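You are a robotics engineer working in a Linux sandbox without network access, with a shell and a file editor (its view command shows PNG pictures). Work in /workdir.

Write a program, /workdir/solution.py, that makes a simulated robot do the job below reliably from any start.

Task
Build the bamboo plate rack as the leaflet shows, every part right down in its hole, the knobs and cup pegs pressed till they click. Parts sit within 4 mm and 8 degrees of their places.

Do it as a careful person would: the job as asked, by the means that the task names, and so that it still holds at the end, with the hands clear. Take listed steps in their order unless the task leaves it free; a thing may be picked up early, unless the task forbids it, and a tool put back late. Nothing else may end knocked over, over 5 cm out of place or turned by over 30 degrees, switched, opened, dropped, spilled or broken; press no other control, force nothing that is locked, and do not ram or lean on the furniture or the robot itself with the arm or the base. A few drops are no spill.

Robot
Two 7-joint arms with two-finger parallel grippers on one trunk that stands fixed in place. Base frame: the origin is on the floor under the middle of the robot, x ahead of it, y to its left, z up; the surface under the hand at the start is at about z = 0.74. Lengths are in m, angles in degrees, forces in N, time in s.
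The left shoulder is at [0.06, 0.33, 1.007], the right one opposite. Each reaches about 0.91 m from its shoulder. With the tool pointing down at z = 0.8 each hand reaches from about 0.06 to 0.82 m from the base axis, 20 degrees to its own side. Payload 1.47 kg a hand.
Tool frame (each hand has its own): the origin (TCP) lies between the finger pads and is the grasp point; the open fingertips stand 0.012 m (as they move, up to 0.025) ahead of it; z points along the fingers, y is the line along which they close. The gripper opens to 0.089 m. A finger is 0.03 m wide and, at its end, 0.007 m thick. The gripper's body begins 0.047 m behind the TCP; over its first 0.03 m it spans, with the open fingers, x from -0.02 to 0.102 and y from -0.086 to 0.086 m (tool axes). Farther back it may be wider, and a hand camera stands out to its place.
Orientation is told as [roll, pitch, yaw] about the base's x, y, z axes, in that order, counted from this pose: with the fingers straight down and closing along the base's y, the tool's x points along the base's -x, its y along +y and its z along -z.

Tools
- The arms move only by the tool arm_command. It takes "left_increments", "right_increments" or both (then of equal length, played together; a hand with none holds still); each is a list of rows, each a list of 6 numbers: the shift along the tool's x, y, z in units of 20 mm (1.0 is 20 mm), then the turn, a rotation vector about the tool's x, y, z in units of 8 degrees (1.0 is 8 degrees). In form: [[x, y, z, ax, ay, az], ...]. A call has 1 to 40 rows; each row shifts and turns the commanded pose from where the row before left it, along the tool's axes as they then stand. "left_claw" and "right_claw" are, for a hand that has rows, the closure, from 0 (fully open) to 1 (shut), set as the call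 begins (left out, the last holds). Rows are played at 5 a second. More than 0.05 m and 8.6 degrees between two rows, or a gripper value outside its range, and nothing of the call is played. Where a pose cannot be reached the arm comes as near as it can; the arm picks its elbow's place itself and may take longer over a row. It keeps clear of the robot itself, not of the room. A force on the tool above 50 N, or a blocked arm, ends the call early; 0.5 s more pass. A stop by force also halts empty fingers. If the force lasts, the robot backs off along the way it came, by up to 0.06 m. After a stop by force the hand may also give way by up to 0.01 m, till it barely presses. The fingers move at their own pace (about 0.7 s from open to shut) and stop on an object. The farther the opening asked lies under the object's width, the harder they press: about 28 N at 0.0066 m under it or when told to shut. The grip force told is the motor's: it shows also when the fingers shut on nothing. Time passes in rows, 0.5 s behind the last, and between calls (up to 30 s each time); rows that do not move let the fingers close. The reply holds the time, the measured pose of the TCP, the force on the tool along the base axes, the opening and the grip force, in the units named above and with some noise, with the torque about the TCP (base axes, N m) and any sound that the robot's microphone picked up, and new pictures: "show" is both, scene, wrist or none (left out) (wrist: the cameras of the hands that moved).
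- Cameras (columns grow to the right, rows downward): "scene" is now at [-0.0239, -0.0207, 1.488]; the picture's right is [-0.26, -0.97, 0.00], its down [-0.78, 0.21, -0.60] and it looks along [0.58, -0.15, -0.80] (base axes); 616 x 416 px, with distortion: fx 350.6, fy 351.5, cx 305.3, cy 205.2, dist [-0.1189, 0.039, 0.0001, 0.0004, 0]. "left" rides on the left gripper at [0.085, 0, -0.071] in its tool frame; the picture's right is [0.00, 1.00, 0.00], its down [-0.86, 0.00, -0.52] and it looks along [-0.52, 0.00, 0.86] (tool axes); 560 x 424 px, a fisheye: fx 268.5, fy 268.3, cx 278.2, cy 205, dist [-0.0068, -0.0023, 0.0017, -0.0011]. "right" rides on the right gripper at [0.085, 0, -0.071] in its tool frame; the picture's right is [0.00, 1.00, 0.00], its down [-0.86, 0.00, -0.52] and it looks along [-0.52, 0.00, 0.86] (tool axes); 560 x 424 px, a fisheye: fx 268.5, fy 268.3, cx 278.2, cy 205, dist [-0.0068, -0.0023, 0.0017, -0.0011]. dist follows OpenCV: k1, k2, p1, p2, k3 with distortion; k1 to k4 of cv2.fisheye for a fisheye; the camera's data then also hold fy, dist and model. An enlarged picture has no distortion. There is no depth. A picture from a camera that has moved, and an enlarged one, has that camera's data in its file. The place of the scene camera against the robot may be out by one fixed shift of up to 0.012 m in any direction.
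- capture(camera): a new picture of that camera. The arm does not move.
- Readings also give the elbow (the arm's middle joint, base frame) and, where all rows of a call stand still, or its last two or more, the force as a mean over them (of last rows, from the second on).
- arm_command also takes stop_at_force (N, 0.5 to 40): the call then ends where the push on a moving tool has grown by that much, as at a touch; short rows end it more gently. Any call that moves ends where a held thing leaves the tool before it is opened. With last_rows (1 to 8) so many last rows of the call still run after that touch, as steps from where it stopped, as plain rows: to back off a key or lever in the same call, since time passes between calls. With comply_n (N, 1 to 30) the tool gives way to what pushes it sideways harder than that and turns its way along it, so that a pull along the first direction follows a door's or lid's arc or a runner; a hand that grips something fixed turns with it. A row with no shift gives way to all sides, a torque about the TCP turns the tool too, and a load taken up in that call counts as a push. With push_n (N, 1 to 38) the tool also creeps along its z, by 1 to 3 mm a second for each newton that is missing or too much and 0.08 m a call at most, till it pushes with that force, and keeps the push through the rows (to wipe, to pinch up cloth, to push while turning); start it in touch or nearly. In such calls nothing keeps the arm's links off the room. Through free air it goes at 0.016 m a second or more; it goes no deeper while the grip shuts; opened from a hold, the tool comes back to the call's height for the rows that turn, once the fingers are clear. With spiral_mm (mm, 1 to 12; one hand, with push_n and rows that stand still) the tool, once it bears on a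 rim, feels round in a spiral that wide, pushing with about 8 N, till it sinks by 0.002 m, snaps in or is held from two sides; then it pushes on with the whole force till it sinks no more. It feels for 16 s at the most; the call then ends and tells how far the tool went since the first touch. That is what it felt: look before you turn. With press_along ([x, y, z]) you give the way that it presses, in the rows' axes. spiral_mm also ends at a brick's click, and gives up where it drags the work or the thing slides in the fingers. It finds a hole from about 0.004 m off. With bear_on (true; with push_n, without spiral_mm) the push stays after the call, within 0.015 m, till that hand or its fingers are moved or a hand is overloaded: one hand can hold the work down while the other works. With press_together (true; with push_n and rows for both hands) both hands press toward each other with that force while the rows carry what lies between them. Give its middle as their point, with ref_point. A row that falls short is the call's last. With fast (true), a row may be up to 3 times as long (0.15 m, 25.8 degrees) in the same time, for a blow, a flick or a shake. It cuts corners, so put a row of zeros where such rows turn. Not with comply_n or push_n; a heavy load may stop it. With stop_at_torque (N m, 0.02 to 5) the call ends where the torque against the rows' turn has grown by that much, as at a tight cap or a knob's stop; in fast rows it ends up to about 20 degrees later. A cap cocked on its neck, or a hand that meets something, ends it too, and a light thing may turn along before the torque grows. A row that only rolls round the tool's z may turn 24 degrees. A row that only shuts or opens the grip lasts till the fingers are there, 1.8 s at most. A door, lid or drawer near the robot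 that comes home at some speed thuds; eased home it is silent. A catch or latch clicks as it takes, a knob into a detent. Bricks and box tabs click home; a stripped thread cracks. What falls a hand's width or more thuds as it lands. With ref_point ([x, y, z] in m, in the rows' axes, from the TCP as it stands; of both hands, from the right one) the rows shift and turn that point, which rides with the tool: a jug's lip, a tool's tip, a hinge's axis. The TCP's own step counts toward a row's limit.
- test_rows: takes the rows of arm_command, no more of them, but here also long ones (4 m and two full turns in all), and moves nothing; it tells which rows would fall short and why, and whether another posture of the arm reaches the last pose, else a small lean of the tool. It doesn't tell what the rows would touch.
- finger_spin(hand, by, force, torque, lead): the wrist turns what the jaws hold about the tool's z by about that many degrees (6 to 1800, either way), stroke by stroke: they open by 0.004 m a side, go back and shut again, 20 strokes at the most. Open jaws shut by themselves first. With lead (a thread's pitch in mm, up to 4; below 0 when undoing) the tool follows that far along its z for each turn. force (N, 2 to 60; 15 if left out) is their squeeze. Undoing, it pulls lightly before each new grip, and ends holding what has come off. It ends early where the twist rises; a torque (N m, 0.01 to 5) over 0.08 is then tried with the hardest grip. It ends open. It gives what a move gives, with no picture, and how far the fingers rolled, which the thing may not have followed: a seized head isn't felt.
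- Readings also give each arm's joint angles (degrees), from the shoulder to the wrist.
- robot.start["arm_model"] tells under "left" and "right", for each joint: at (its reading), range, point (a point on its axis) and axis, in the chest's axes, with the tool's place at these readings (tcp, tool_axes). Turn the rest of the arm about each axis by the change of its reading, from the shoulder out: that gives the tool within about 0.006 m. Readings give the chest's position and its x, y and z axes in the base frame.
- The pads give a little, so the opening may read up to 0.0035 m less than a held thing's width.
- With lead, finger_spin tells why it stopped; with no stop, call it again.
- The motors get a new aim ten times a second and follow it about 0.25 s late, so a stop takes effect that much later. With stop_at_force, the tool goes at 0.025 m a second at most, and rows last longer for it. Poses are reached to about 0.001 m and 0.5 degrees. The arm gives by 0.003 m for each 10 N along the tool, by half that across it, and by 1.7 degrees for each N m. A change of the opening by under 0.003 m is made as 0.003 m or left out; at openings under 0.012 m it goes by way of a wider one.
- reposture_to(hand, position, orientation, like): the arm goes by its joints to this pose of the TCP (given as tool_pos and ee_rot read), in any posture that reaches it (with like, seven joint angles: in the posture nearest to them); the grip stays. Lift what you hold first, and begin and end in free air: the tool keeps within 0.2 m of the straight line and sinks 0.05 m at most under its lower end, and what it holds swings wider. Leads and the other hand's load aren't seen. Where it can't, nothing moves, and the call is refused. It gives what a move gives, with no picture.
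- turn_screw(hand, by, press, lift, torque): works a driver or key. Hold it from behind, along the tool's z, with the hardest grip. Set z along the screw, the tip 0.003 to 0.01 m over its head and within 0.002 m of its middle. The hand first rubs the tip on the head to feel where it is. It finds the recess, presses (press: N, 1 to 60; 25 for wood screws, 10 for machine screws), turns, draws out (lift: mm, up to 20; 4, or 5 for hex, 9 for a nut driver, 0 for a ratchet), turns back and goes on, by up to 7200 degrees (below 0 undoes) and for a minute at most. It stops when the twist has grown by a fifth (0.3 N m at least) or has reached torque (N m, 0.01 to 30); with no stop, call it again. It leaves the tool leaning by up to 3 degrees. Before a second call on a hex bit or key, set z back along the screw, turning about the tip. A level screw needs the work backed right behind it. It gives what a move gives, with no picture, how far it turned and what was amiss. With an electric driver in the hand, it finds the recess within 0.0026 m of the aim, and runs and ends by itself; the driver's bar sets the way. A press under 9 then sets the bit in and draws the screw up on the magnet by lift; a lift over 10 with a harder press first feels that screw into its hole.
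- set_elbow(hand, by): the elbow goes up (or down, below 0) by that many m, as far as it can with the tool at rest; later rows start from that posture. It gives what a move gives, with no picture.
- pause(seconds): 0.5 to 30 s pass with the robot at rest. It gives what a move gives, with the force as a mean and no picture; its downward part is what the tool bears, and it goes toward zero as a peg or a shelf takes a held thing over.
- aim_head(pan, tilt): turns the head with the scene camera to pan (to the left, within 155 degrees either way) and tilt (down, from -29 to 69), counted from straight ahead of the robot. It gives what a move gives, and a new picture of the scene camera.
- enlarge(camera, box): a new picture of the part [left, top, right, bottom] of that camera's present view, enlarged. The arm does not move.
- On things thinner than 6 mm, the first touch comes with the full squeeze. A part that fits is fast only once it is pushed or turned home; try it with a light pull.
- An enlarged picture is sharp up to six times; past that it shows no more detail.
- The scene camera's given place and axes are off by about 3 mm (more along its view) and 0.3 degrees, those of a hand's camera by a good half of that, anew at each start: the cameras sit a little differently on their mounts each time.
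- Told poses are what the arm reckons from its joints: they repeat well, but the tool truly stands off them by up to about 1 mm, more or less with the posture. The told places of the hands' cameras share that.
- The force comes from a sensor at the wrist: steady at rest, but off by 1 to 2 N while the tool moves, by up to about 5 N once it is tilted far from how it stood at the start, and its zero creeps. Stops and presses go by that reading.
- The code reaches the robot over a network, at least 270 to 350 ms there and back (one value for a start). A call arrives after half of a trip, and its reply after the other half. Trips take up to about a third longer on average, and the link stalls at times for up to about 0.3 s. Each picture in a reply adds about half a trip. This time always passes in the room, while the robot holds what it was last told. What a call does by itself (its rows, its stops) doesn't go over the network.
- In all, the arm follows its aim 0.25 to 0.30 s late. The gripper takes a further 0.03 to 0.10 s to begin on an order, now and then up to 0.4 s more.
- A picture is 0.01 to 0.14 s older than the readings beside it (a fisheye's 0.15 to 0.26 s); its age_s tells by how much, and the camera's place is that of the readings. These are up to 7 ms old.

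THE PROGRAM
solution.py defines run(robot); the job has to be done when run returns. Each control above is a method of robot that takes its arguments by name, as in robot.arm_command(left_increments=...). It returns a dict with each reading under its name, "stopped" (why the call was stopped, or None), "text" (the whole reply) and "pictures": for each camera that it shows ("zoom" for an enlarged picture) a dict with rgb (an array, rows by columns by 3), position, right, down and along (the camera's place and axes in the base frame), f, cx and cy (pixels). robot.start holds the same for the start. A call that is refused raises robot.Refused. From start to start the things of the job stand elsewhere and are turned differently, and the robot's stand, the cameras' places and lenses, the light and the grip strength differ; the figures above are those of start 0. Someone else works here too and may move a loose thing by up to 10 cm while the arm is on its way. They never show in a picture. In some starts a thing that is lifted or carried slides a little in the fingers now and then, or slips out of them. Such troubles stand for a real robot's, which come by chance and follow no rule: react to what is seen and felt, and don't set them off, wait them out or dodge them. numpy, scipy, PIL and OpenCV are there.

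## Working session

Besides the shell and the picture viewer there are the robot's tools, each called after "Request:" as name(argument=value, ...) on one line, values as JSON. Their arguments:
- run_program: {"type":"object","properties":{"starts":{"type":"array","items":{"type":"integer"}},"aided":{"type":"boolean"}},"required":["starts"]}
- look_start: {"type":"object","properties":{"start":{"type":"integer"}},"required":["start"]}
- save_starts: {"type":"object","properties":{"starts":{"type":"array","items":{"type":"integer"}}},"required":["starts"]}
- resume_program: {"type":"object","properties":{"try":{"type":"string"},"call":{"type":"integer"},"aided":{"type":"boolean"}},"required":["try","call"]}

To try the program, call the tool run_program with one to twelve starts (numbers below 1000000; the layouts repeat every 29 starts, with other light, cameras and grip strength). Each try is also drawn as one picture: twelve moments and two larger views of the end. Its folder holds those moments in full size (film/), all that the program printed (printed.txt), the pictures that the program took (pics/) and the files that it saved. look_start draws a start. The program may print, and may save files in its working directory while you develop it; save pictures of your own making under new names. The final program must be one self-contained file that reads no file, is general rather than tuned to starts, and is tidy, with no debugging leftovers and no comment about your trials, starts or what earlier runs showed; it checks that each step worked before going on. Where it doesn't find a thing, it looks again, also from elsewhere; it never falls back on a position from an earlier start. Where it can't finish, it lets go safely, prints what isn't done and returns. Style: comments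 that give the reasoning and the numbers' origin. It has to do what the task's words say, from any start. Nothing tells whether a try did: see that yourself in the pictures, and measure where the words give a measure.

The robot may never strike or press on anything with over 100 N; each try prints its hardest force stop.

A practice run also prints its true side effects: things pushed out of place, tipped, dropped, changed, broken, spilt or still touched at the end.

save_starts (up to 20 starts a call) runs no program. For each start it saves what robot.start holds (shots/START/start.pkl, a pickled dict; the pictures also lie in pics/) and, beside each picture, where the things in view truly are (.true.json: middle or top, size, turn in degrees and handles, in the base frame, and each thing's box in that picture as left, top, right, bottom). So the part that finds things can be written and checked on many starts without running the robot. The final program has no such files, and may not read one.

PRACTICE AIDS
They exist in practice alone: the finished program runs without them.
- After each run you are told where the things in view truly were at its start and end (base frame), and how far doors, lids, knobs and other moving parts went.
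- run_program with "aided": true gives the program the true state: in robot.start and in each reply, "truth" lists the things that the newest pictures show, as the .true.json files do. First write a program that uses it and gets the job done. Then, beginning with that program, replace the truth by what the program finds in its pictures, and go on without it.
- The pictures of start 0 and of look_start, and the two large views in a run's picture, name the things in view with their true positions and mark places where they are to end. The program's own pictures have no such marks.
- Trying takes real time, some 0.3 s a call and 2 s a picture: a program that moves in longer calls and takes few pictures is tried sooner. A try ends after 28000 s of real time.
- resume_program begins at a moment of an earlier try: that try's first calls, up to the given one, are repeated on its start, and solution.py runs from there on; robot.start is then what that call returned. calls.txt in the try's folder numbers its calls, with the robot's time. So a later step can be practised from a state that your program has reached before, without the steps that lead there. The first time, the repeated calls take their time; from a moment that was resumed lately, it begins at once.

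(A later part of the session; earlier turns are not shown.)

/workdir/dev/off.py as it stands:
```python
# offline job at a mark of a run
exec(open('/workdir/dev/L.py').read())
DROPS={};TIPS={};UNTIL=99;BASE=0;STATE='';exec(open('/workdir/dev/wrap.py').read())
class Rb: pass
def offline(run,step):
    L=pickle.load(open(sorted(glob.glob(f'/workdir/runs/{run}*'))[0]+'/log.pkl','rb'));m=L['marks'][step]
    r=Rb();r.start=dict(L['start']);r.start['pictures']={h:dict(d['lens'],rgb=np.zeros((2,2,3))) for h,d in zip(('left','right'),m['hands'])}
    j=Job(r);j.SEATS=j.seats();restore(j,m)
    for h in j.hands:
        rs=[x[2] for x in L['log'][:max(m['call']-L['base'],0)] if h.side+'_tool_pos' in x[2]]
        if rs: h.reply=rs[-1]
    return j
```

Request:
run_program(starts=[78,79,80,81,82,83,84,85,86,87,88,89])

```text
start 78: the program ran to its end; ended at 1037 s after 464 calls; force stops 0; side effects: none; picture: runs/048_start78/film.png
truly, at the start (base frame, m): plate rack frame middle [0.643, 0.042, 0.758], turned -91.0 degrees; plate hoop middle [0.514, 0.336, 0.791], turned -4.0 degrees; plate hoop middle [0.554, 0.333, 0.791], turned -4.0 degrees; plate hoop middle [0.593, 0.33, 0.791], turned -4.0 degrees; plate hoop middle [0.633, 0.327, 0.791], turned -4.0 degrees; plate hoop middle [0.673, 0.324, 0.791], turned -4.0 degrees; plate hoop middle [0.713, 0.321, 0.791], turned -4.0 degrees; plate hoop middle [0.753, 0.318, 0.791], turned -4.0 degrees; cup rail middle [0.481, -0.016, 0.748], turned 99.0 degrees; rack post middle [0.701, -0.184, 0.813], turned -89.0 degrees; rack post middle [0.703, -0.244, 0.813], turned -89.0 degrees; spoon pot middle [0.648, -0.328, 0.782], turned -61.0 degrees; post knob middle [0.484, -0.233, 0.751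], turned -111.0 degrees; post knob middle [0.559, -0.336, 0.751], turned -7.0 degrees; cup peg middle [0.642, -0.185, 0.787], turned -89.0 degrees; cup peg middle [0.643, -0.245, 0.787], turned -89.0 degrees
truly, at the end (base frame, m): plate rack frame middle [0.643, 0.042, 0.758], turned -91.0 degrees; plate hoop middle [0.612, -0.027, 0.807], turned -91.0 degrees; plate hoop middle [0.612, 0.009, 0.807], turned 89.0 degrees; plate hoop middle [0.613, 0.045, 0.807], turned -91.0 degrees; plate hoop middle [0.614, 0.081, 0.807], turned 89.0 degrees; plate hoop middle [0.615, 0.117, 0.807], turned 89.0 degrees; plate hoop middle [0.615, 0.153, 0.807], turned -91.0 degrees; plate hoop middle [0.617, 0.189, 0.807], turned -91.0 degrees; cup rail middle [0.715, 0.04, 0.876], turned 89.0 degrees; rack post middle [0.718, 0.19, 0.825], turned -92.0 degrees; rack post middle [0.711, -0.11, 0.825], turned -77.0 degrees; spoon pot middle [0.611, -0.085, 0.802], turned -32.0 degrees; post knob middle [0.718, 0.19, 0.895], turned -64.0 degrees; post knob middle [0.711, -0.11, 0.895], turned 5.0 degrees; cup peg middle [0.713, -0.053, 0.911], turned -92.0 degrees; cup peg middle [0.715, 0.009, 0.911], turned -92.0 degrees
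The rack is built.
sphoop17/20s pushhoop sphoop17/6s t=1037

start 79: the program ran to its end; ended at 887 s after 432 calls; force stops 0; side effects: none; picture: runs/048_start79/film.png
truly, at the start (base frame, m): plate rack frame middle [0.492, 0.035, 0.758], turned -95.0 degrees; plate hoop middle [0.311, 0.325, 0.791], turned 0.0 degrees; plate hoop middle [0.351, 0.325, 0.791], turned 0.0 degrees; plate hoop middle [0.391, 0.325, 0.791], turned 0.0 degrees; plate hoop middle [0.431, 0.325, 0.791], turned 0.0 degrees; plate hoop middle [0.471, 0.325, 0.791], turned 0.0 degrees; plate hoop middle [0.511, 0.325, 0.791], turned 0.0 degrees; plate hoop middle [0.551, 0.325, 0.791], turned 0.0 degrees; cup rail middle [0.341, 0.025, 0.748], turned -92.0 degrees; rack post middle [0.559, -0.227, 0.813], turned -99.0 degrees; rack post middle [0.55, -0.287, 0.813], turned -99.0 degrees; spoon pot middle [0.333, -0.247, 0.782], turned 150.0 degrees; post knob middle [0.288, -0.042, 0.751], turned -68.0 degrees; post knob middle [0.282, -0.142, 0.751], turned -174.0 degrees; cup peg middle [0.499, -0.218, 0.787], turned -99.0 degrees; cup peg middle [0.49, -0.278, 0.787], turned -99.0 degrees
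truly, at the end (base frame, m): plate rack frame middle [0.492, 0.035, 0.758], turned -95.0 degrees; plate hoop middle [0.459, 0.004, 0.807], turned 85.0 degrees; plate hoop middle [0.456, -0.032, 0.807], turned -95.0 degrees; plate hoop middle [0.462, 0.04, 0.807], turned -95.0 degrees; plate hoop middle [0.465, 0.076, 0.807], turned 85.0 degrees; plate hoop middle [0.468, 0.111, 0.807], turned 85.0 degrees; plate hoop middle [0.47, 0.147, 0.807], turned -95.0 degrees; plate hoop middle [0.473, 0.183, 0.807], turned -95.0 degrees; cup rail middle [0.564, 0.028, 0.876], turned -95.0 degrees; rack post middle [0.552, -0.121, 0.825], turned -20.0 degrees; rack post middle [0.576, 0.178, 0.825], turned -65.0 degrees; spoon pot middle [0.453, -0.09, 0.802], turned 56.0 degrees; post knob middle [0.576, 0.178, 0.895], turned -28.0 degrees; post knob middle [0.552, -0.121, 0.895], turned 152.0 degrees; cup peg middle [0.561, -0.003, 0.911], turned -80.0 degrees; cup peg middle [0.556, -0.064, 0.911], turned -94.0 degrees
The rack is built.
 t=887

start 80: the program ran to its end; ended at 912 s after 437 calls; force stops 0; side effects: none; picture: runs/048_start80/film.png
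truly, at the start (base frame, m): plate rack frame middle [0.531, -0.051, 0.758], turned -85.0 degrees; plate hoop middle [0.496, 0.216, 0.791], turned -3.0 degrees; plate hoop middle [0.535, 0.214, 0.791], turned -3.0 degrees; plate hoop middle [0.575, 0.212, 0.791], turned -3.0 degrees; plate hoop middle [0.615, 0.21, 0.791], turned -3.0 degrees; plate hoop middle [0.655, 0.208, 0.791], turned -3.0 degrees; plate hoop middle [0.695, 0.207, 0.791], turned -3.0 degrees; plate hoop middle [0.735, 0.205, 0.791], turned -3.0 degrees; cup rail middle [0.357, -0.001, 0.748], turned -85.0 degrees; rack post middle [0.587, -0.323, 0.813], turned -84.0 degrees; rack post middle [0.592, -0.383, 0.813], turned -84.0 degrees; spoon pot middle [0.458, -0.516, 0.782], turned -172.0 degrees; post knob middle [0.35, -0.305, 0.751], turned -97.0 degrees; post knob middle [0.44, -0.265, 0.751], turned -86.0 degrees; cup peg middle [0.527, -0.329, 0.787], turned -84.0 degrees; cup peg middle [0.533, -0.389, 0.787], turned -84.0 degrees
truly, at the end (base frame, m): plate rack frame middle [0.531, -0.051, 0.758], turned -86.0 degrees; plate hoop middle [0.506, -0.123, 0.807], turned -86.0 degrees; plate hoop middle [0.504, -0.087, 0.807], turned -86.0 degrees; plate hoop middle [0.501, -0.051, 0.807], turned -86.0 degrees; plate hoop middle [0.498, -0.015, 0.807], turned -85.0 degrees; plate hoop middle [0.496, 0.02, 0.807], turned -86.0 degrees; plate hoop middle [0.493, 0.056, 0.807], turned -86.0 degrees; plate hoop middle [0.49, 0.092, 0.807], turned -86.0 degrees; cup rail middle [0.603, -0.046, 0.876], turned -85.0 degrees; rack post middle [0.591, 0.104, 0.825], turned -41.0 degrees; rack post middle [0.614, -0.196, 0.825], turned 5.0 degrees; spoon pot middle [0.511, -0.182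, 0.802], turned -107.0 degrees; post knob middle [0.614, -0.196, 0.895], turned -153.0 degrees; post knob middle [0.591, 0.104, 0.895], turned 85.0 degrees; cup peg middle [0.61, -0.139, 0.911], turned 21.0 degrees; cup peg middle [0.605, -0.077, 0.911], turned 35.0 degrees
The rack is built.
sphoop14/3s sphoop15/3s sphoop16/6s t=912

start 81: the program ran to its end; ended at 907 s after 439 calls; force stops 0; side effects: none; picture: runs/048_start81/film.png
truly, at the start (base frame, m): plate rack frame middle [0.434, 0.035, 0.758], turned -89.0 degrees; plate hoop middle [0.351, 0.325, 0.791], turned -4.0 degrees; plate hoop middle [0.391, 0.322, 0.791], turned -4.0 degrees; plate hoop middle [0.431, 0.32, 0.791], turned -4.0 degrees; plate hoop middle [0.471, 0.317, 0.791], turned -4.0 degrees; plate hoop middle [0.511, 0.315, 0.791], turned -4.0 degrees; plate hoop middle [0.551, 0.312, 0.791], turned -4.0 degrees; plate hoop middle [0.59, 0.31, 0.791], turned -4.0 degrees; cup rail middle [0.284, -0.002, 0.748], turned -93.0 degrees; rack post middle [0.515, -0.211, 0.813], turned -80.0 degrees; rack post middle [0.526, -0.27, 0.813], turned -80.0 degrees; spoon pot middle [0.42, -0.389, 0.782], turned 142.0 degrees; post knob middle [0.319, -0.223, 0.751], turned 52.0 degrees; post knob middle [0.256, -0.25, 0.751], turned 54.0 degrees; cup peg middle [0.456, -0.222, 0.787], turned -80.0 degrees; cup peg middle [0.467, -0.281, 0.787], turned -80.0 degrees
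truly, at the end (base frame, m): plate rack frame middle [0.434, 0.035, 0.758], turned -89.0 degrees; plate hoop middle [0.405, -0.036, 0.807], turned -89.0 degrees; plate hoop middle [0.405, 0.0, 0.807], turned -89.0 degrees; plate hoop middle [0.404, 0.036, 0.807], turned -89.0 degrees; plate hoop middle [0.403, 0.072, 0.807], turned -89.0 degrees; plate hoop middle [0.403, 0.108, 0.807], turned -89.0 degrees; plate hoop middle [0.403, 0.144, 0.807], turned -89.0 degrees; plate hoop middle [0.402, 0.18, 0.807], turned -89.0 degrees; cup rail middle [0.506, 0.036, 0.876], turned -89.0 degrees; rack post middle [0.509, -0.114, 0.825], turned 1.0 degrees; rack post middle [0.503, 0.186, 0.825], turned -58.0 degrees; spoon pot middle [0.406, -0.094, 0.802], turned -112.0 degrees; post knob middle [0.503, 0.186, 0.895], turned -68.0 degrees; post knob middle [0.509, -0.114, 0.895], turned -156.0 degrees; cup peg middle [0.506, 0.067, 0.911], turned -73.0 degrees; cup peg middle [0.508, -0.057, 0.911], turned 32.0 degrees
The rack is built.
sphoop16/4s sphoop16/5s t=906

start 82: the program ran to its end; ended at 999 s after 477 calls; force stops 0; side effects: none; picture: runs/048_start82/film.png
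truly, at the start (base frame, m): plate rack frame middle [0.588, -0.085, 0.758], turned -93.0 degrees; plate hoop middle [0.549, 0.238, 0.791], turned -12.0 degrees; plate hoop middle [0.588, 0.23, 0.791], turned -12.0 degrees; plate hoop middle [0.627, 0.221, 0.791], turned -12.0 degrees; plate hoop middle [0.667, 0.213, 0.791], turned -12.0 degrees; plate hoop middle [0.706, 0.205, 0.791], turned -12.0 degrees; plate hoop middle [0.745, 0.196, 0.791], turned -12.0 degrees; plate hoop middle [0.784, 0.188, 0.791], turned -12.0 degrees; cup rail middle [0.404, -0.019, 0.748], turned -92.0 degrees; rack post middle [0.648, -0.343, 0.813], turned -92.0 degrees; rack post middle [0.646, -0.403, 0.813], turned -92.0 degrees; spoon pot middle [0.391, -0.388, 0.782], turned -34.0 degrees; post knob middle [0.443, -0.288, 0.751], turned -67.0 degrees; post knob middle [0.369, -0.242, 0.751], turned 102.0 degrees; cup peg middle [0.589, -0.341, 0.787], turned -92.0 degrees; cup peg middle [0.586, -0.401, 0.787], turned -92.0 degrees
truly, at the end (base frame, m): plate rack frame middle [0.585, -0.084, 0.758], turned -91.0 degrees; plate hoop middle [0.553, -0.153, 0.807], turned -91.0 degrees; plate hoop middle [0.555, -0.117, 0.807], turned -91.0 degrees; plate hoop middle [0.556, -0.081, 0.807], turned -92.0 degrees; plate hoop middle [0.557, -0.045, 0.807], turned -92.0 degrees; plate hoop middle [0.558, -0.009, 0.807], turned -92.0 degrees; plate hoop middle [0.559, 0.027, 0.807], turned -92.0 degrees; plate hoop middle [0.559, 0.063, 0.807], turned -92.0 degrees; cup rail middle [0.658, -0.087, 0.876], turned -91.0 degrees; rack post middle [0.661, 0.064, 0.825], turned 13.0 degrees; rack post middle [0.653, -0.236, 0.825], turned -80.0 degrees; spoon pot middle [0.553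, -0.211, 0.802], turned 69.0 degrees; post knob middle [0.661, 0.064, 0.895], turned -40.0 degrees; post knob middle [0.653, -0.236, 0.895], turned 38.0 degrees; cup peg middle [0.655, -0.18, 0.911], turned -105.0 degrees; cup peg middle [0.658, -0.056, 0.911], turned 28.0 degrees
Trying again: the hoop isn't right down.
The rack is built.
slidpost[0,0,3] sphoop2/19s againhoop slidhoop[0,-2,-3] sphoop7/19s pushhoop againhoop slidhoop[-1,-3,0] t=999

start 83: the program ran to its end; ended at 942 s after 439 calls; force stops 0; side effects: none; picture: runs/048_start83/film.png
truly, at the start (base frame, m): plate rack frame middle [0.533, -0.055, 0.758], turned -96.0 degrees; plate hoop middle [0.367, 0.211, 0.791], turned 6.0 degrees; plate hoop middle [0.407, 0.215, 0.791], turned 6.0 degrees; plate hoop middle [0.447, 0.22, 0.791], turned 6.0 degrees; plate hoop middle [0.487, 0.224, 0.791], turned 6.0 degrees; plate hoop middle [0.526, 0.228, 0.791], turned 6.0 degrees; plate hoop middle [0.566, 0.232, 0.791], turned 6.0 degrees; plate hoop middle [0.606, 0.237, 0.791], turned 6.0 degrees; cup rail middle [0.375, -0.047, 0.748], turned -85.0 degrees; rack post middle [0.59, -0.297, 0.813], turned -85.0 degrees; rack post middle [0.595, -0.357, 0.813], turned -85.0 degrees; spoon pot middle [0.398, -0.466, 0.782], turned -153.0 degrees; post knob middle [0.388, -0.26, 0.751], turned -56.0 degrees; post knob middle [0.377, -0.325, 0.751], turned -160.0 degrees; cup peg middle [0.53, -0.302, 0.787], turned -85.0 degrees; cup peg middle [0.535, -0.361, 0.787], turned -85.0 degrees
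truly, at the end (base frame, m): plate rack frame middle [0.533, -0.055, 0.758], turned -96.0 degrees; plate hoop middle [0.496, -0.121, 0.807], turned 84.0 degrees; plate hoop middle [0.5, -0.085, 0.807], turned -96.0 degrees; plate hoop middle [0.504, -0.049, 0.807], turned -96.0 degrees; plate hoop middle [0.507, -0.013, 0.807], turned -96.0 degrees; plate hoop middle [0.511, 0.022, 0.807], turned 84.0 degrees; plate hoop middle [0.515, 0.058, 0.807], turned -96.0 degrees; plate hoop middle [0.519, 0.094, 0.807], turned -96.0 degrees; cup rail middle [0.605, -0.063, 0.876], turned -96.0 degrees; rack post middle [0.621, 0.086, 0.825], turned -36.0 degrees; rack post middle [0.588, -0.212, 0.825], turned -141.0 degrees; spoon pot middle [0.49, -0.179, 0.802], turned -96.0 degrees; post knob middle [0.621, 0.086, 0.895], turned 27.0 degrees; post knob middle [0.588, -0.212, 0.895], turned -154.0 degrees; cup peg middle [0.595, -0.155, 0.911], turned 25.0 degrees; cup peg middle [0.602, -0.094, 0.911], turned 24.0 degrees
Trying again: the pot isn't where it was.
  found True pot [ 68. -42.]
The rack is built.
 t=941

start 84: the program ran to its end; ended at 985 s after 465 calls; force stops 0; side effects: none; picture: runs/048_start84/film.png
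truly, at the start (base frame, m): plate rack frame middle [0.535, 0.036, 0.758], turned -89.0 degrees; plate hoop middle [0.359, 0.32, 0.791], turned 4.0 degrees; plate hoop middle [0.399, 0.323, 0.791], turned 4.0 degrees; plate hoop middle [0.439, 0.325, 0.791], turned 4.0 degrees; plate hoop middle [0.479, 0.328, 0.791], turned 4.0 degrees; plate hoop middle [0.518, 0.331, 0.791], turned 4.0 degrees; plate hoop middle [0.558, 0.333, 0.791], turned 4.0 degrees; plate hoop middle [0.598, 0.336, 0.791], turned 4.0 degrees; cup rail middle [0.36, 0.077, 0.748], turned -91.0 degrees; rack post middle [0.605, -0.205, 0.813], turned -87.0 degrees; rack post middle [0.608, -0.265, 0.813], turned -87.0 degrees; spoon pot middle [0.456, -0.357, 0.782], turned 14.0 degrees; post knob middle [0.411, -0.128, 0.751], turned 94.0 degrees; post knob middle [0.403, -0.24, 0.751], turned -99.0 degrees; cup peg middle [0.545, -0.208, 0.787], turned -87.0 degrees; cup peg middle [0.548, -0.268, 0.787], turned -87.0 degrees
truly, at the end (base frame, m): plate rack frame middle [0.534, 0.036, 0.758], turned -88.0 degrees; plate hoop middle [0.506, -0.035, 0.807], turned 92.0 degrees; plate hoop middle [0.505, 0.002, 0.807], turned -88.0 degrees; plate hoop middle [0.504, 0.035, 0.807], turned -88.0 degrees; plate hoop middle [0.503, 0.074, 0.807], turned 92.0 degrees; plate hoop middle [0.502, 0.11, 0.807], turned 92.0 degrees; plate hoop middle [0.5, 0.145, 0.807], turned -88.0 degrees; plate hoop middle [0.499, 0.181, 0.807], turned -88.0 degrees; cup rail middle [0.606, 0.038, 0.876], turned -88.0 degrees; rack post middle [0.61, -0.112, 0.825], turned -147.0 degrees; rack post middle [0.602, 0.188, 0.825], turned -118.0 degrees; spoon pot middle [0.508, -0.093, 0.802], turned 105.0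 degrees; post knob middle [0.602, 0.188, 0.895], turned 141.0 degrees; post knob middle [0.61, -0.112, 0.895], turned -157.0 degrees; cup peg middle [0.605, 0.069, 0.911], turned -73.0 degrees; cup peg middle [0.609, -0.055, 0.911], turned -88.0 degrees
Trying again: the cup rail isn't where it was.
  found True cup rail [  4. -62.]
The rack is built.
sphoop16/19s pushhoop sphoop16/19s t=985

start 85: the program ran to its end; ended at 949 s after 478 calls; force stops 0; side effects: none; picture: runs/048_start85/film.png
truly, at the start (base frame, m): plate rack frame middle [0.62, 0.02, 0.758], turned -86.0 degrees; plate hoop middle [0.517, 0.321, 0.791], turned 0.0 degrees; plate hoop middle [0.557, 0.321, 0.791], turned 0.0 degrees; plate hoop middle [0.597, 0.321, 0.791], turned 0.0 degrees; plate hoop middle [0.637, 0.322, 0.791], turned 0.0 degrees; plate hoop middle [0.677, 0.322, 0.791], turned 0.0 degrees; plate hoop middle [0.717, 0.322, 0.791], turned 0.0 degrees; plate hoop middle [0.757, 0.322, 0.791], turned 0.0 degrees; cup rail middle [0.435, 0.084, 0.748], turned -90.0 degrees; rack post middle [0.685, -0.253, 0.813], turned -91.0 degrees; rack post middle [0.684, -0.313, 0.813], turned -91.0 degrees; spoon pot middle [0.532, -0.431, 0.782], turned 67.0 degrees; post knob middle [0.443, -0.13, 0.751], turned 180.0 degrees; post knob middle [0.466, -0.235, 0.751], turned 12.0 degrees; cup peg middle [0.625, -0.252, 0.787], turned -91.0 degrees; cup peg middle [0.624, -0.312, 0.787], turned -91.0 degrees
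truly, at the end (base frame, m): plate rack frame middle [0.62, 0.02, 0.758], turned -86.0 degrees; plate hoop middle [0.595, -0.051, 0.807], turned -86.0 degrees; plate hoop middle [0.593, -0.016, 0.807], turned -86.0 degrees; plate hoop middle [0.59, 0.02, 0.807], turned -86.0 degrees; plate hoop middle [0.588, 0.056, 0.807], turned -86.0 degrees; plate hoop middle [0.586, 0.092, 0.807], turned -86.0 degrees; plate hoop middle [0.583, 0.128, 0.807], turned -86.0 degrees; plate hoop middle [0.581, 0.164, 0.807], turned -86.0 degrees; cup rail middle [0.692, 0.024, 0.876], turned -86.0 degrees; rack post middle [0.702, -0.125, 0.825], turned -84.0 degrees; rack post middle [0.682, 0.174, 0.825], turned -113.0 degrees; spoon pot middle [0.599, -0.11, 0.802], turned 176.0 degrees; post knob middle [0.682, 0.174, 0.895], turned -147.0 degrees; post knob middle [0.702, -0.125, 0.895], turned 89.0 degrees; cup peg middle [0.694, -0.007, 0.911], turned -98.0 degrees; cup peg middle [0.698, -0.069, 0.911], turned -99.0 degrees
Trying again: the knob has slipped out of the fingers.
The rack is built.
fknob0 againknob slidknob[-1,0,3] againpot t=948

start 86: the program ran to its end; ended at 890 s after 430 calls; force stops 0; side effects: none; picture: runs/048_start86/film.png
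truly, at the start (base frame, m): plate rack frame middle [0.6, -0.086, 0.758], turned -87.0 degrees; plate hoop middle [0.444, 0.241, 0.791], turned -13.0 degrees; plate hoop middle [0.483, 0.232, 0.791], turned -13.0 degrees; plate hoop middle [0.522, 0.224, 0.791], turned -13.0 degrees; plate hoop middle [0.561, 0.215, 0.791], turned -13.0 degrees; plate hoop middle [0.6, 0.206, 0.791], turned -13.0 degrees; plate hoop middle [0.639, 0.197, 0.791], turned -13.0 degrees; plate hoop middle [0.678, 0.189, 0.791], turned -13.0 degrees; cup rail middle [0.4, -0.112, 0.748], turned -86.0 degrees; rack post middle [0.65, -0.305, 0.813], turned -90.0 degrees; rack post middle [0.65, -0.365, 0.813], turned -90.0 degrees; spoon pot middle [0.532, -0.484, 0.782], turned 85.0 degrees; post knob middle [0.472, -0.21, 0.751], turned 20.0 degrees; post knob middle [0.439, -0.359, 0.751], turned -173.0 degrees; cup peg middle [0.59, -0.305, 0.787], turned -90.0 degrees; cup peg middle [0.59, -0.365, 0.787], turned -90.0 degrees
truly, at the end (base frame, m): plate rack frame middle [0.6, -0.086, 0.758], turned -87.0 degrees; plate hoop middle [0.573, -0.157, 0.807], turned -87.0 degrees; plate hoop middle [0.572, -0.121, 0.807], turned -87.0 degrees; plate hoop middle [0.57, -0.085, 0.807], turned -87.0 degrees; plate hoop middle [0.568, -0.049, 0.807], turned -87.0 degrees; plate hoop middle [0.567, -0.013, 0.807], turned -87.0 degrees; plate hoop middle [0.565, 0.023, 0.807], turned -87.0 degrees; plate hoop middle [0.563, 0.059, 0.807], turned -87.0 degrees; cup rail middle [0.672, -0.083, 0.876], turned -87.0 degrees; rack post middle [0.678, -0.232, 0.825], turned -85.0 degrees; rack post middle [0.665, 0.067, 0.825], turned -71.0 degrees; spoon pot middle [0.576, -0.215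, 0.802], turned -168.0 degrees; post knob middle [0.665, 0.067, 0.895], turned 79.0 degrees; post knob middle [0.678, -0.232, 0.895], turned 130.0 degrees; cup peg middle [0.673, -0.114, 0.911], turned -101.0 degrees; cup peg middle [0.676, -0.176, 0.911], turned 19.0 degrees
The rack is built.
 t=890

start 87: the program ran to its end; ended at 865 s after 430 calls; force stops 0; side effects: none; picture: runs/048_start87/film.png
truly, at the start (base frame, m): plate rack frame middle [0.498, -0.094, 0.758], turned -89.0 degrees; plate hoop middle [0.406, 0.193, 0.791], turned -9.0 degrees; plate hoop middle [0.446, 0.187, 0.791], turned -9.0 degrees; plate hoop middle [0.485, 0.181, 0.791], turned -9.0 degrees; plate hoop middle [0.525, 0.175, 0.791], turned -9.0 degrees; plate hoop middle [0.564, 0.169, 0.791], turned -9.0 degrees; plate hoop middle [0.604, 0.163, 0.791], turned -9.0 degrees; plate hoop middle [0.643, 0.157, 0.791], turned -9.0 degrees; cup rail middle [0.356, -0.116, 0.748], turned -82.0 degrees; rack post middle [0.6, -0.355, 0.813], turned -90.0 degrees; rack post middle [0.6, -0.415, 0.813], turned -90.0 degrees; spoon pot middle [0.54, -0.565, 0.782], turned 54.0 degrees; post knob middle [0.416, -0.416, 0.751], turned -123.0 degrees; post knob middle [0.365, -0.354, 0.751], turned -4.0 degrees; cup peg middle [0.54, -0.355, 0.787], turned -90.0 degrees; cup peg middle [0.54, -0.415, 0.787], turned -90.0 degrees
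truly, at the end (base frame, m): plate rack frame middle [0.498, -0.094, 0.758], turned -89.0 degrees; plate hoop middle [0.468, -0.164, 0.807], turned -89.0 degrees; plate hoop middle [0.468, -0.13, 0.807], turned -89.0 degrees; plate hoop middle [0.468, -0.092, 0.807], turned -89.0 degrees; plate hoop middle [0.467, -0.056, 0.807], turned -89.0 degrees; plate hoop middle [0.467, -0.02, 0.807], turned -90.0 degrees; plate hoop middle [0.466, 0.016, 0.807], turned -89.0 degrees; plate hoop middle [0.465, 0.052, 0.807], turned -89.0 degrees; cup rail middle [0.569, -0.093, 0.876], turned -89.0 degrees; rack post middle [0.568, 0.057, 0.825], turned -44.0 degrees; rack post middle [0.571, -0.243, 0.825], turned 1.0 degrees; spoon pot middle [0.469, -0.222, 0.802], turned 114.0 degrees; post knob middle [0.568, 0.057, 0.895], turned -136.0 degrees; post knob middle [0.571, -0.243, 0.895], turned 87.0 degrees; cup peg middle [0.571, -0.186, 0.911], turned 17.0 degrees; cup peg middle [0.57, -0.124, 0.911], turned 31.0 degrees
The rack is built.
slidknob[0,0,3] t=865

start 88: the program ran to its end; ended at 892 s after 437 calls; force stops 0; side effects: none; picture: runs/048_start88/film.png
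truly, at the start (base frame, m): plate rack frame middle [0.474, -0.018, 0.758], turned -87.0 degrees; plate hoop middle [0.405, 0.231, 0.791], turned 12.0 degrees; plate hoop middle [0.445, 0.239, 0.791], turned 12.0 degrees; plate hoop middle [0.484, 0.247, 0.791], turned 12.0 degrees; plate hoop middle [0.523, 0.256, 0.791], turned 12.0 degrees; plate hoop middle [0.562, 0.264, 0.791], turned 12.0 degrees; plate hoop middle [0.601, 0.272, 0.791], turned 12.0 degrees; plate hoop middle [0.64, 0.28, 0.791], turned 12.0 degrees; cup rail middle [0.286, 0.009, 0.748], turned -89.0 degrees; rack post middle [0.559, -0.246, 0.813], turned -84.0 degrees; rack post middle [0.565, -0.306, 0.813], turned -84.0 degrees; spoon pot middle [0.358, -0.419, 0.782], turned 60.0 degrees; post knob middle [0.305, -0.219, 0.751], turned 109.0 degrees; post knob middle [0.3, -0.315, 0.751], turned -170.0 degrees; cup peg middle [0.499, -0.253, 0.787], turned -84.0 degrees; cup peg middle [0.505, -0.312, 0.787], turned -84.0 degrees
truly, at the end (base frame, m): plate rack frame middle [0.474, -0.018, 0.758], turned -87.0 degrees; plate hoop middle [0.447, -0.089, 0.807], turned 93.0 degrees; plate hoop middle [0.446, -0.053, 0.807], turned -87.0 degrees; plate hoop middle [0.443, -0.017, 0.807], turned -87.0 degrees; plate hoop middle [0.442, 0.019, 0.807], turned 93.0 degrees; plate hoop middle [0.44, 0.055, 0.807], turned -87.0 degrees; plate hoop middle [0.438, 0.091, 0.807], turned -87.0 degrees; plate hoop middle [0.436, 0.127, 0.807], turned -87.0 degrees; cup rail middle [0.545, -0.015, 0.876], turned -87.0 degrees; rack post middle [0.553, -0.165, 0.825], turned -71.0 degrees; rack post middle [0.538, 0.135, 0.825], turned -55.0 degrees; spoon pot middle [0.451, -0.147, 0.802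], turned -117.0 degrees; post knob middle [0.538, 0.135, 0.895], turned -38.0 degrees; post knob middle [0.553, -0.165, 0.895], turned 72.0 degrees; cup peg middle [0.544, 0.016, 0.911], turned -86.0 degrees; cup peg middle [0.55, -0.108, 0.911], turned 34.0 degrees
The rack is built.
 t=892

start 89: the program ran to its end; ended at 959 s after 451 calls; force stops 0; side effects: none; picture: runs/048_start89/film.png
truly, at the start (base frame, m): plate rack frame middle [0.546, -0.121, 0.758], turned -90.0 degrees; plate hoop middle [0.352, 0.189, 0.791], turned -5.0 degrees; plate hoop middle [0.392, 0.186, 0.791], turned -5.0 degrees; plate hoop middle [0.432, 0.182, 0.791], turned -5.0 degrees; plate hoop middle [0.472, 0.179, 0.791], turned -5.0 degrees; plate hoop middle [0.512, 0.175, 0.791], turned -5.0 degrees; plate hoop middle [0.552, 0.172, 0.791], turned -5.0 degrees; plate hoop middle [0.592, 0.168, 0.791], turned -5.0 degrees; cup rail middle [0.378, -0.116, 0.748], turned 73.0 degrees; rack post middle [0.604, -0.375, 0.813], turned -96.0 degrees; rack post middle [0.598, -0.435, 0.813], turned -96.0 degrees; spoon pot middle [0.462, -0.523, 0.782], turned -54.0 degrees; post knob middle [0.33, -0.33, 0.751], turned 85.0 degrees; post knob middle [0.399, -0.435, 0.751], turned 102.0 degrees; cup peg middle [0.544, -0.369, 0.787], turned -96.0 degrees; cup peg middle [0.538, -0.429, 0.787], turned -96.0 degrees
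truly, at the end (base frame, m): plate rack frame middle [0.546, -0.121, 0.758], turned -90.0 degrees; plate hoop middle [0.516, -0.191, 0.807], turned -90.0 degrees; plate hoop middle [0.516, -0.155, 0.807], turned -90.0 degrees; plate hoop middle [0.516, -0.119, 0.807], turned -90.0 degrees; plate hoop middle [0.516, -0.083, 0.807], turned -90.0 degrees; plate hoop middle [0.515, -0.049, 0.807], turned -90.0 degrees; plate hoop middle [0.515, 0.025, 0.807], turned 90.0 degrees; plate hoop middle [0.515, -0.013, 0.807], turned 90.0 degrees; cup rail middle [0.618, -0.121, 0.876], turned 90.0 degrees; rack post middle [0.617, 0.03, 0.825], turned -42.0 degrees; rack post middle [0.619, -0.271, 0.825], turned -147.0 degrees; spoon pot middle [0.516, -0.25, 0.802], turned 8.0 degrees; post knob middle [0.619, -0.271, 0.895], turned -107.0 degrees; post knob middle [0.617, 0.03, 0.895], turned 146.0 degrees; cup peg middle [0.619, -0.214, 0.911], turned -102.0 degrees; cup peg middle [0.618, -0.152, 0.911], turned 18.0 degrees
Trying again: the cup rail isn't where it was.
  found True cup rail [-8. 64.]
  stands 0.52
The rack is built.
slidhoop[-1,-2,-10] pushhoop t=959
```

```bash
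cd /workdir && python3 build.py final && wc solution.py && python3 -m py_compile solution.py && awk 'length>120' solution.py | wc -l && grep -n "open(\|pickle\|imwrite\|truth\|import " solution.py; cp solution.py final_candidate2.py; md5sum solution.py
```

```text
  1956  13821 102724 solution.py
0
13:import copy
14:from collections import namedtuple
15:from itertools import product
16:from operator import itemgetter
18:import cv2
19:import numpy as np
20:from scipy.optimize import differential_evolution, least_squares
21:from scipy.spatial import ConvexHull
22:from scipy.spatial.distance import cdist
23:from scipy.spatial.transform import Rotation
5160a7ce8990a2ce89b2ff9d5fc13d71  solution.py
```

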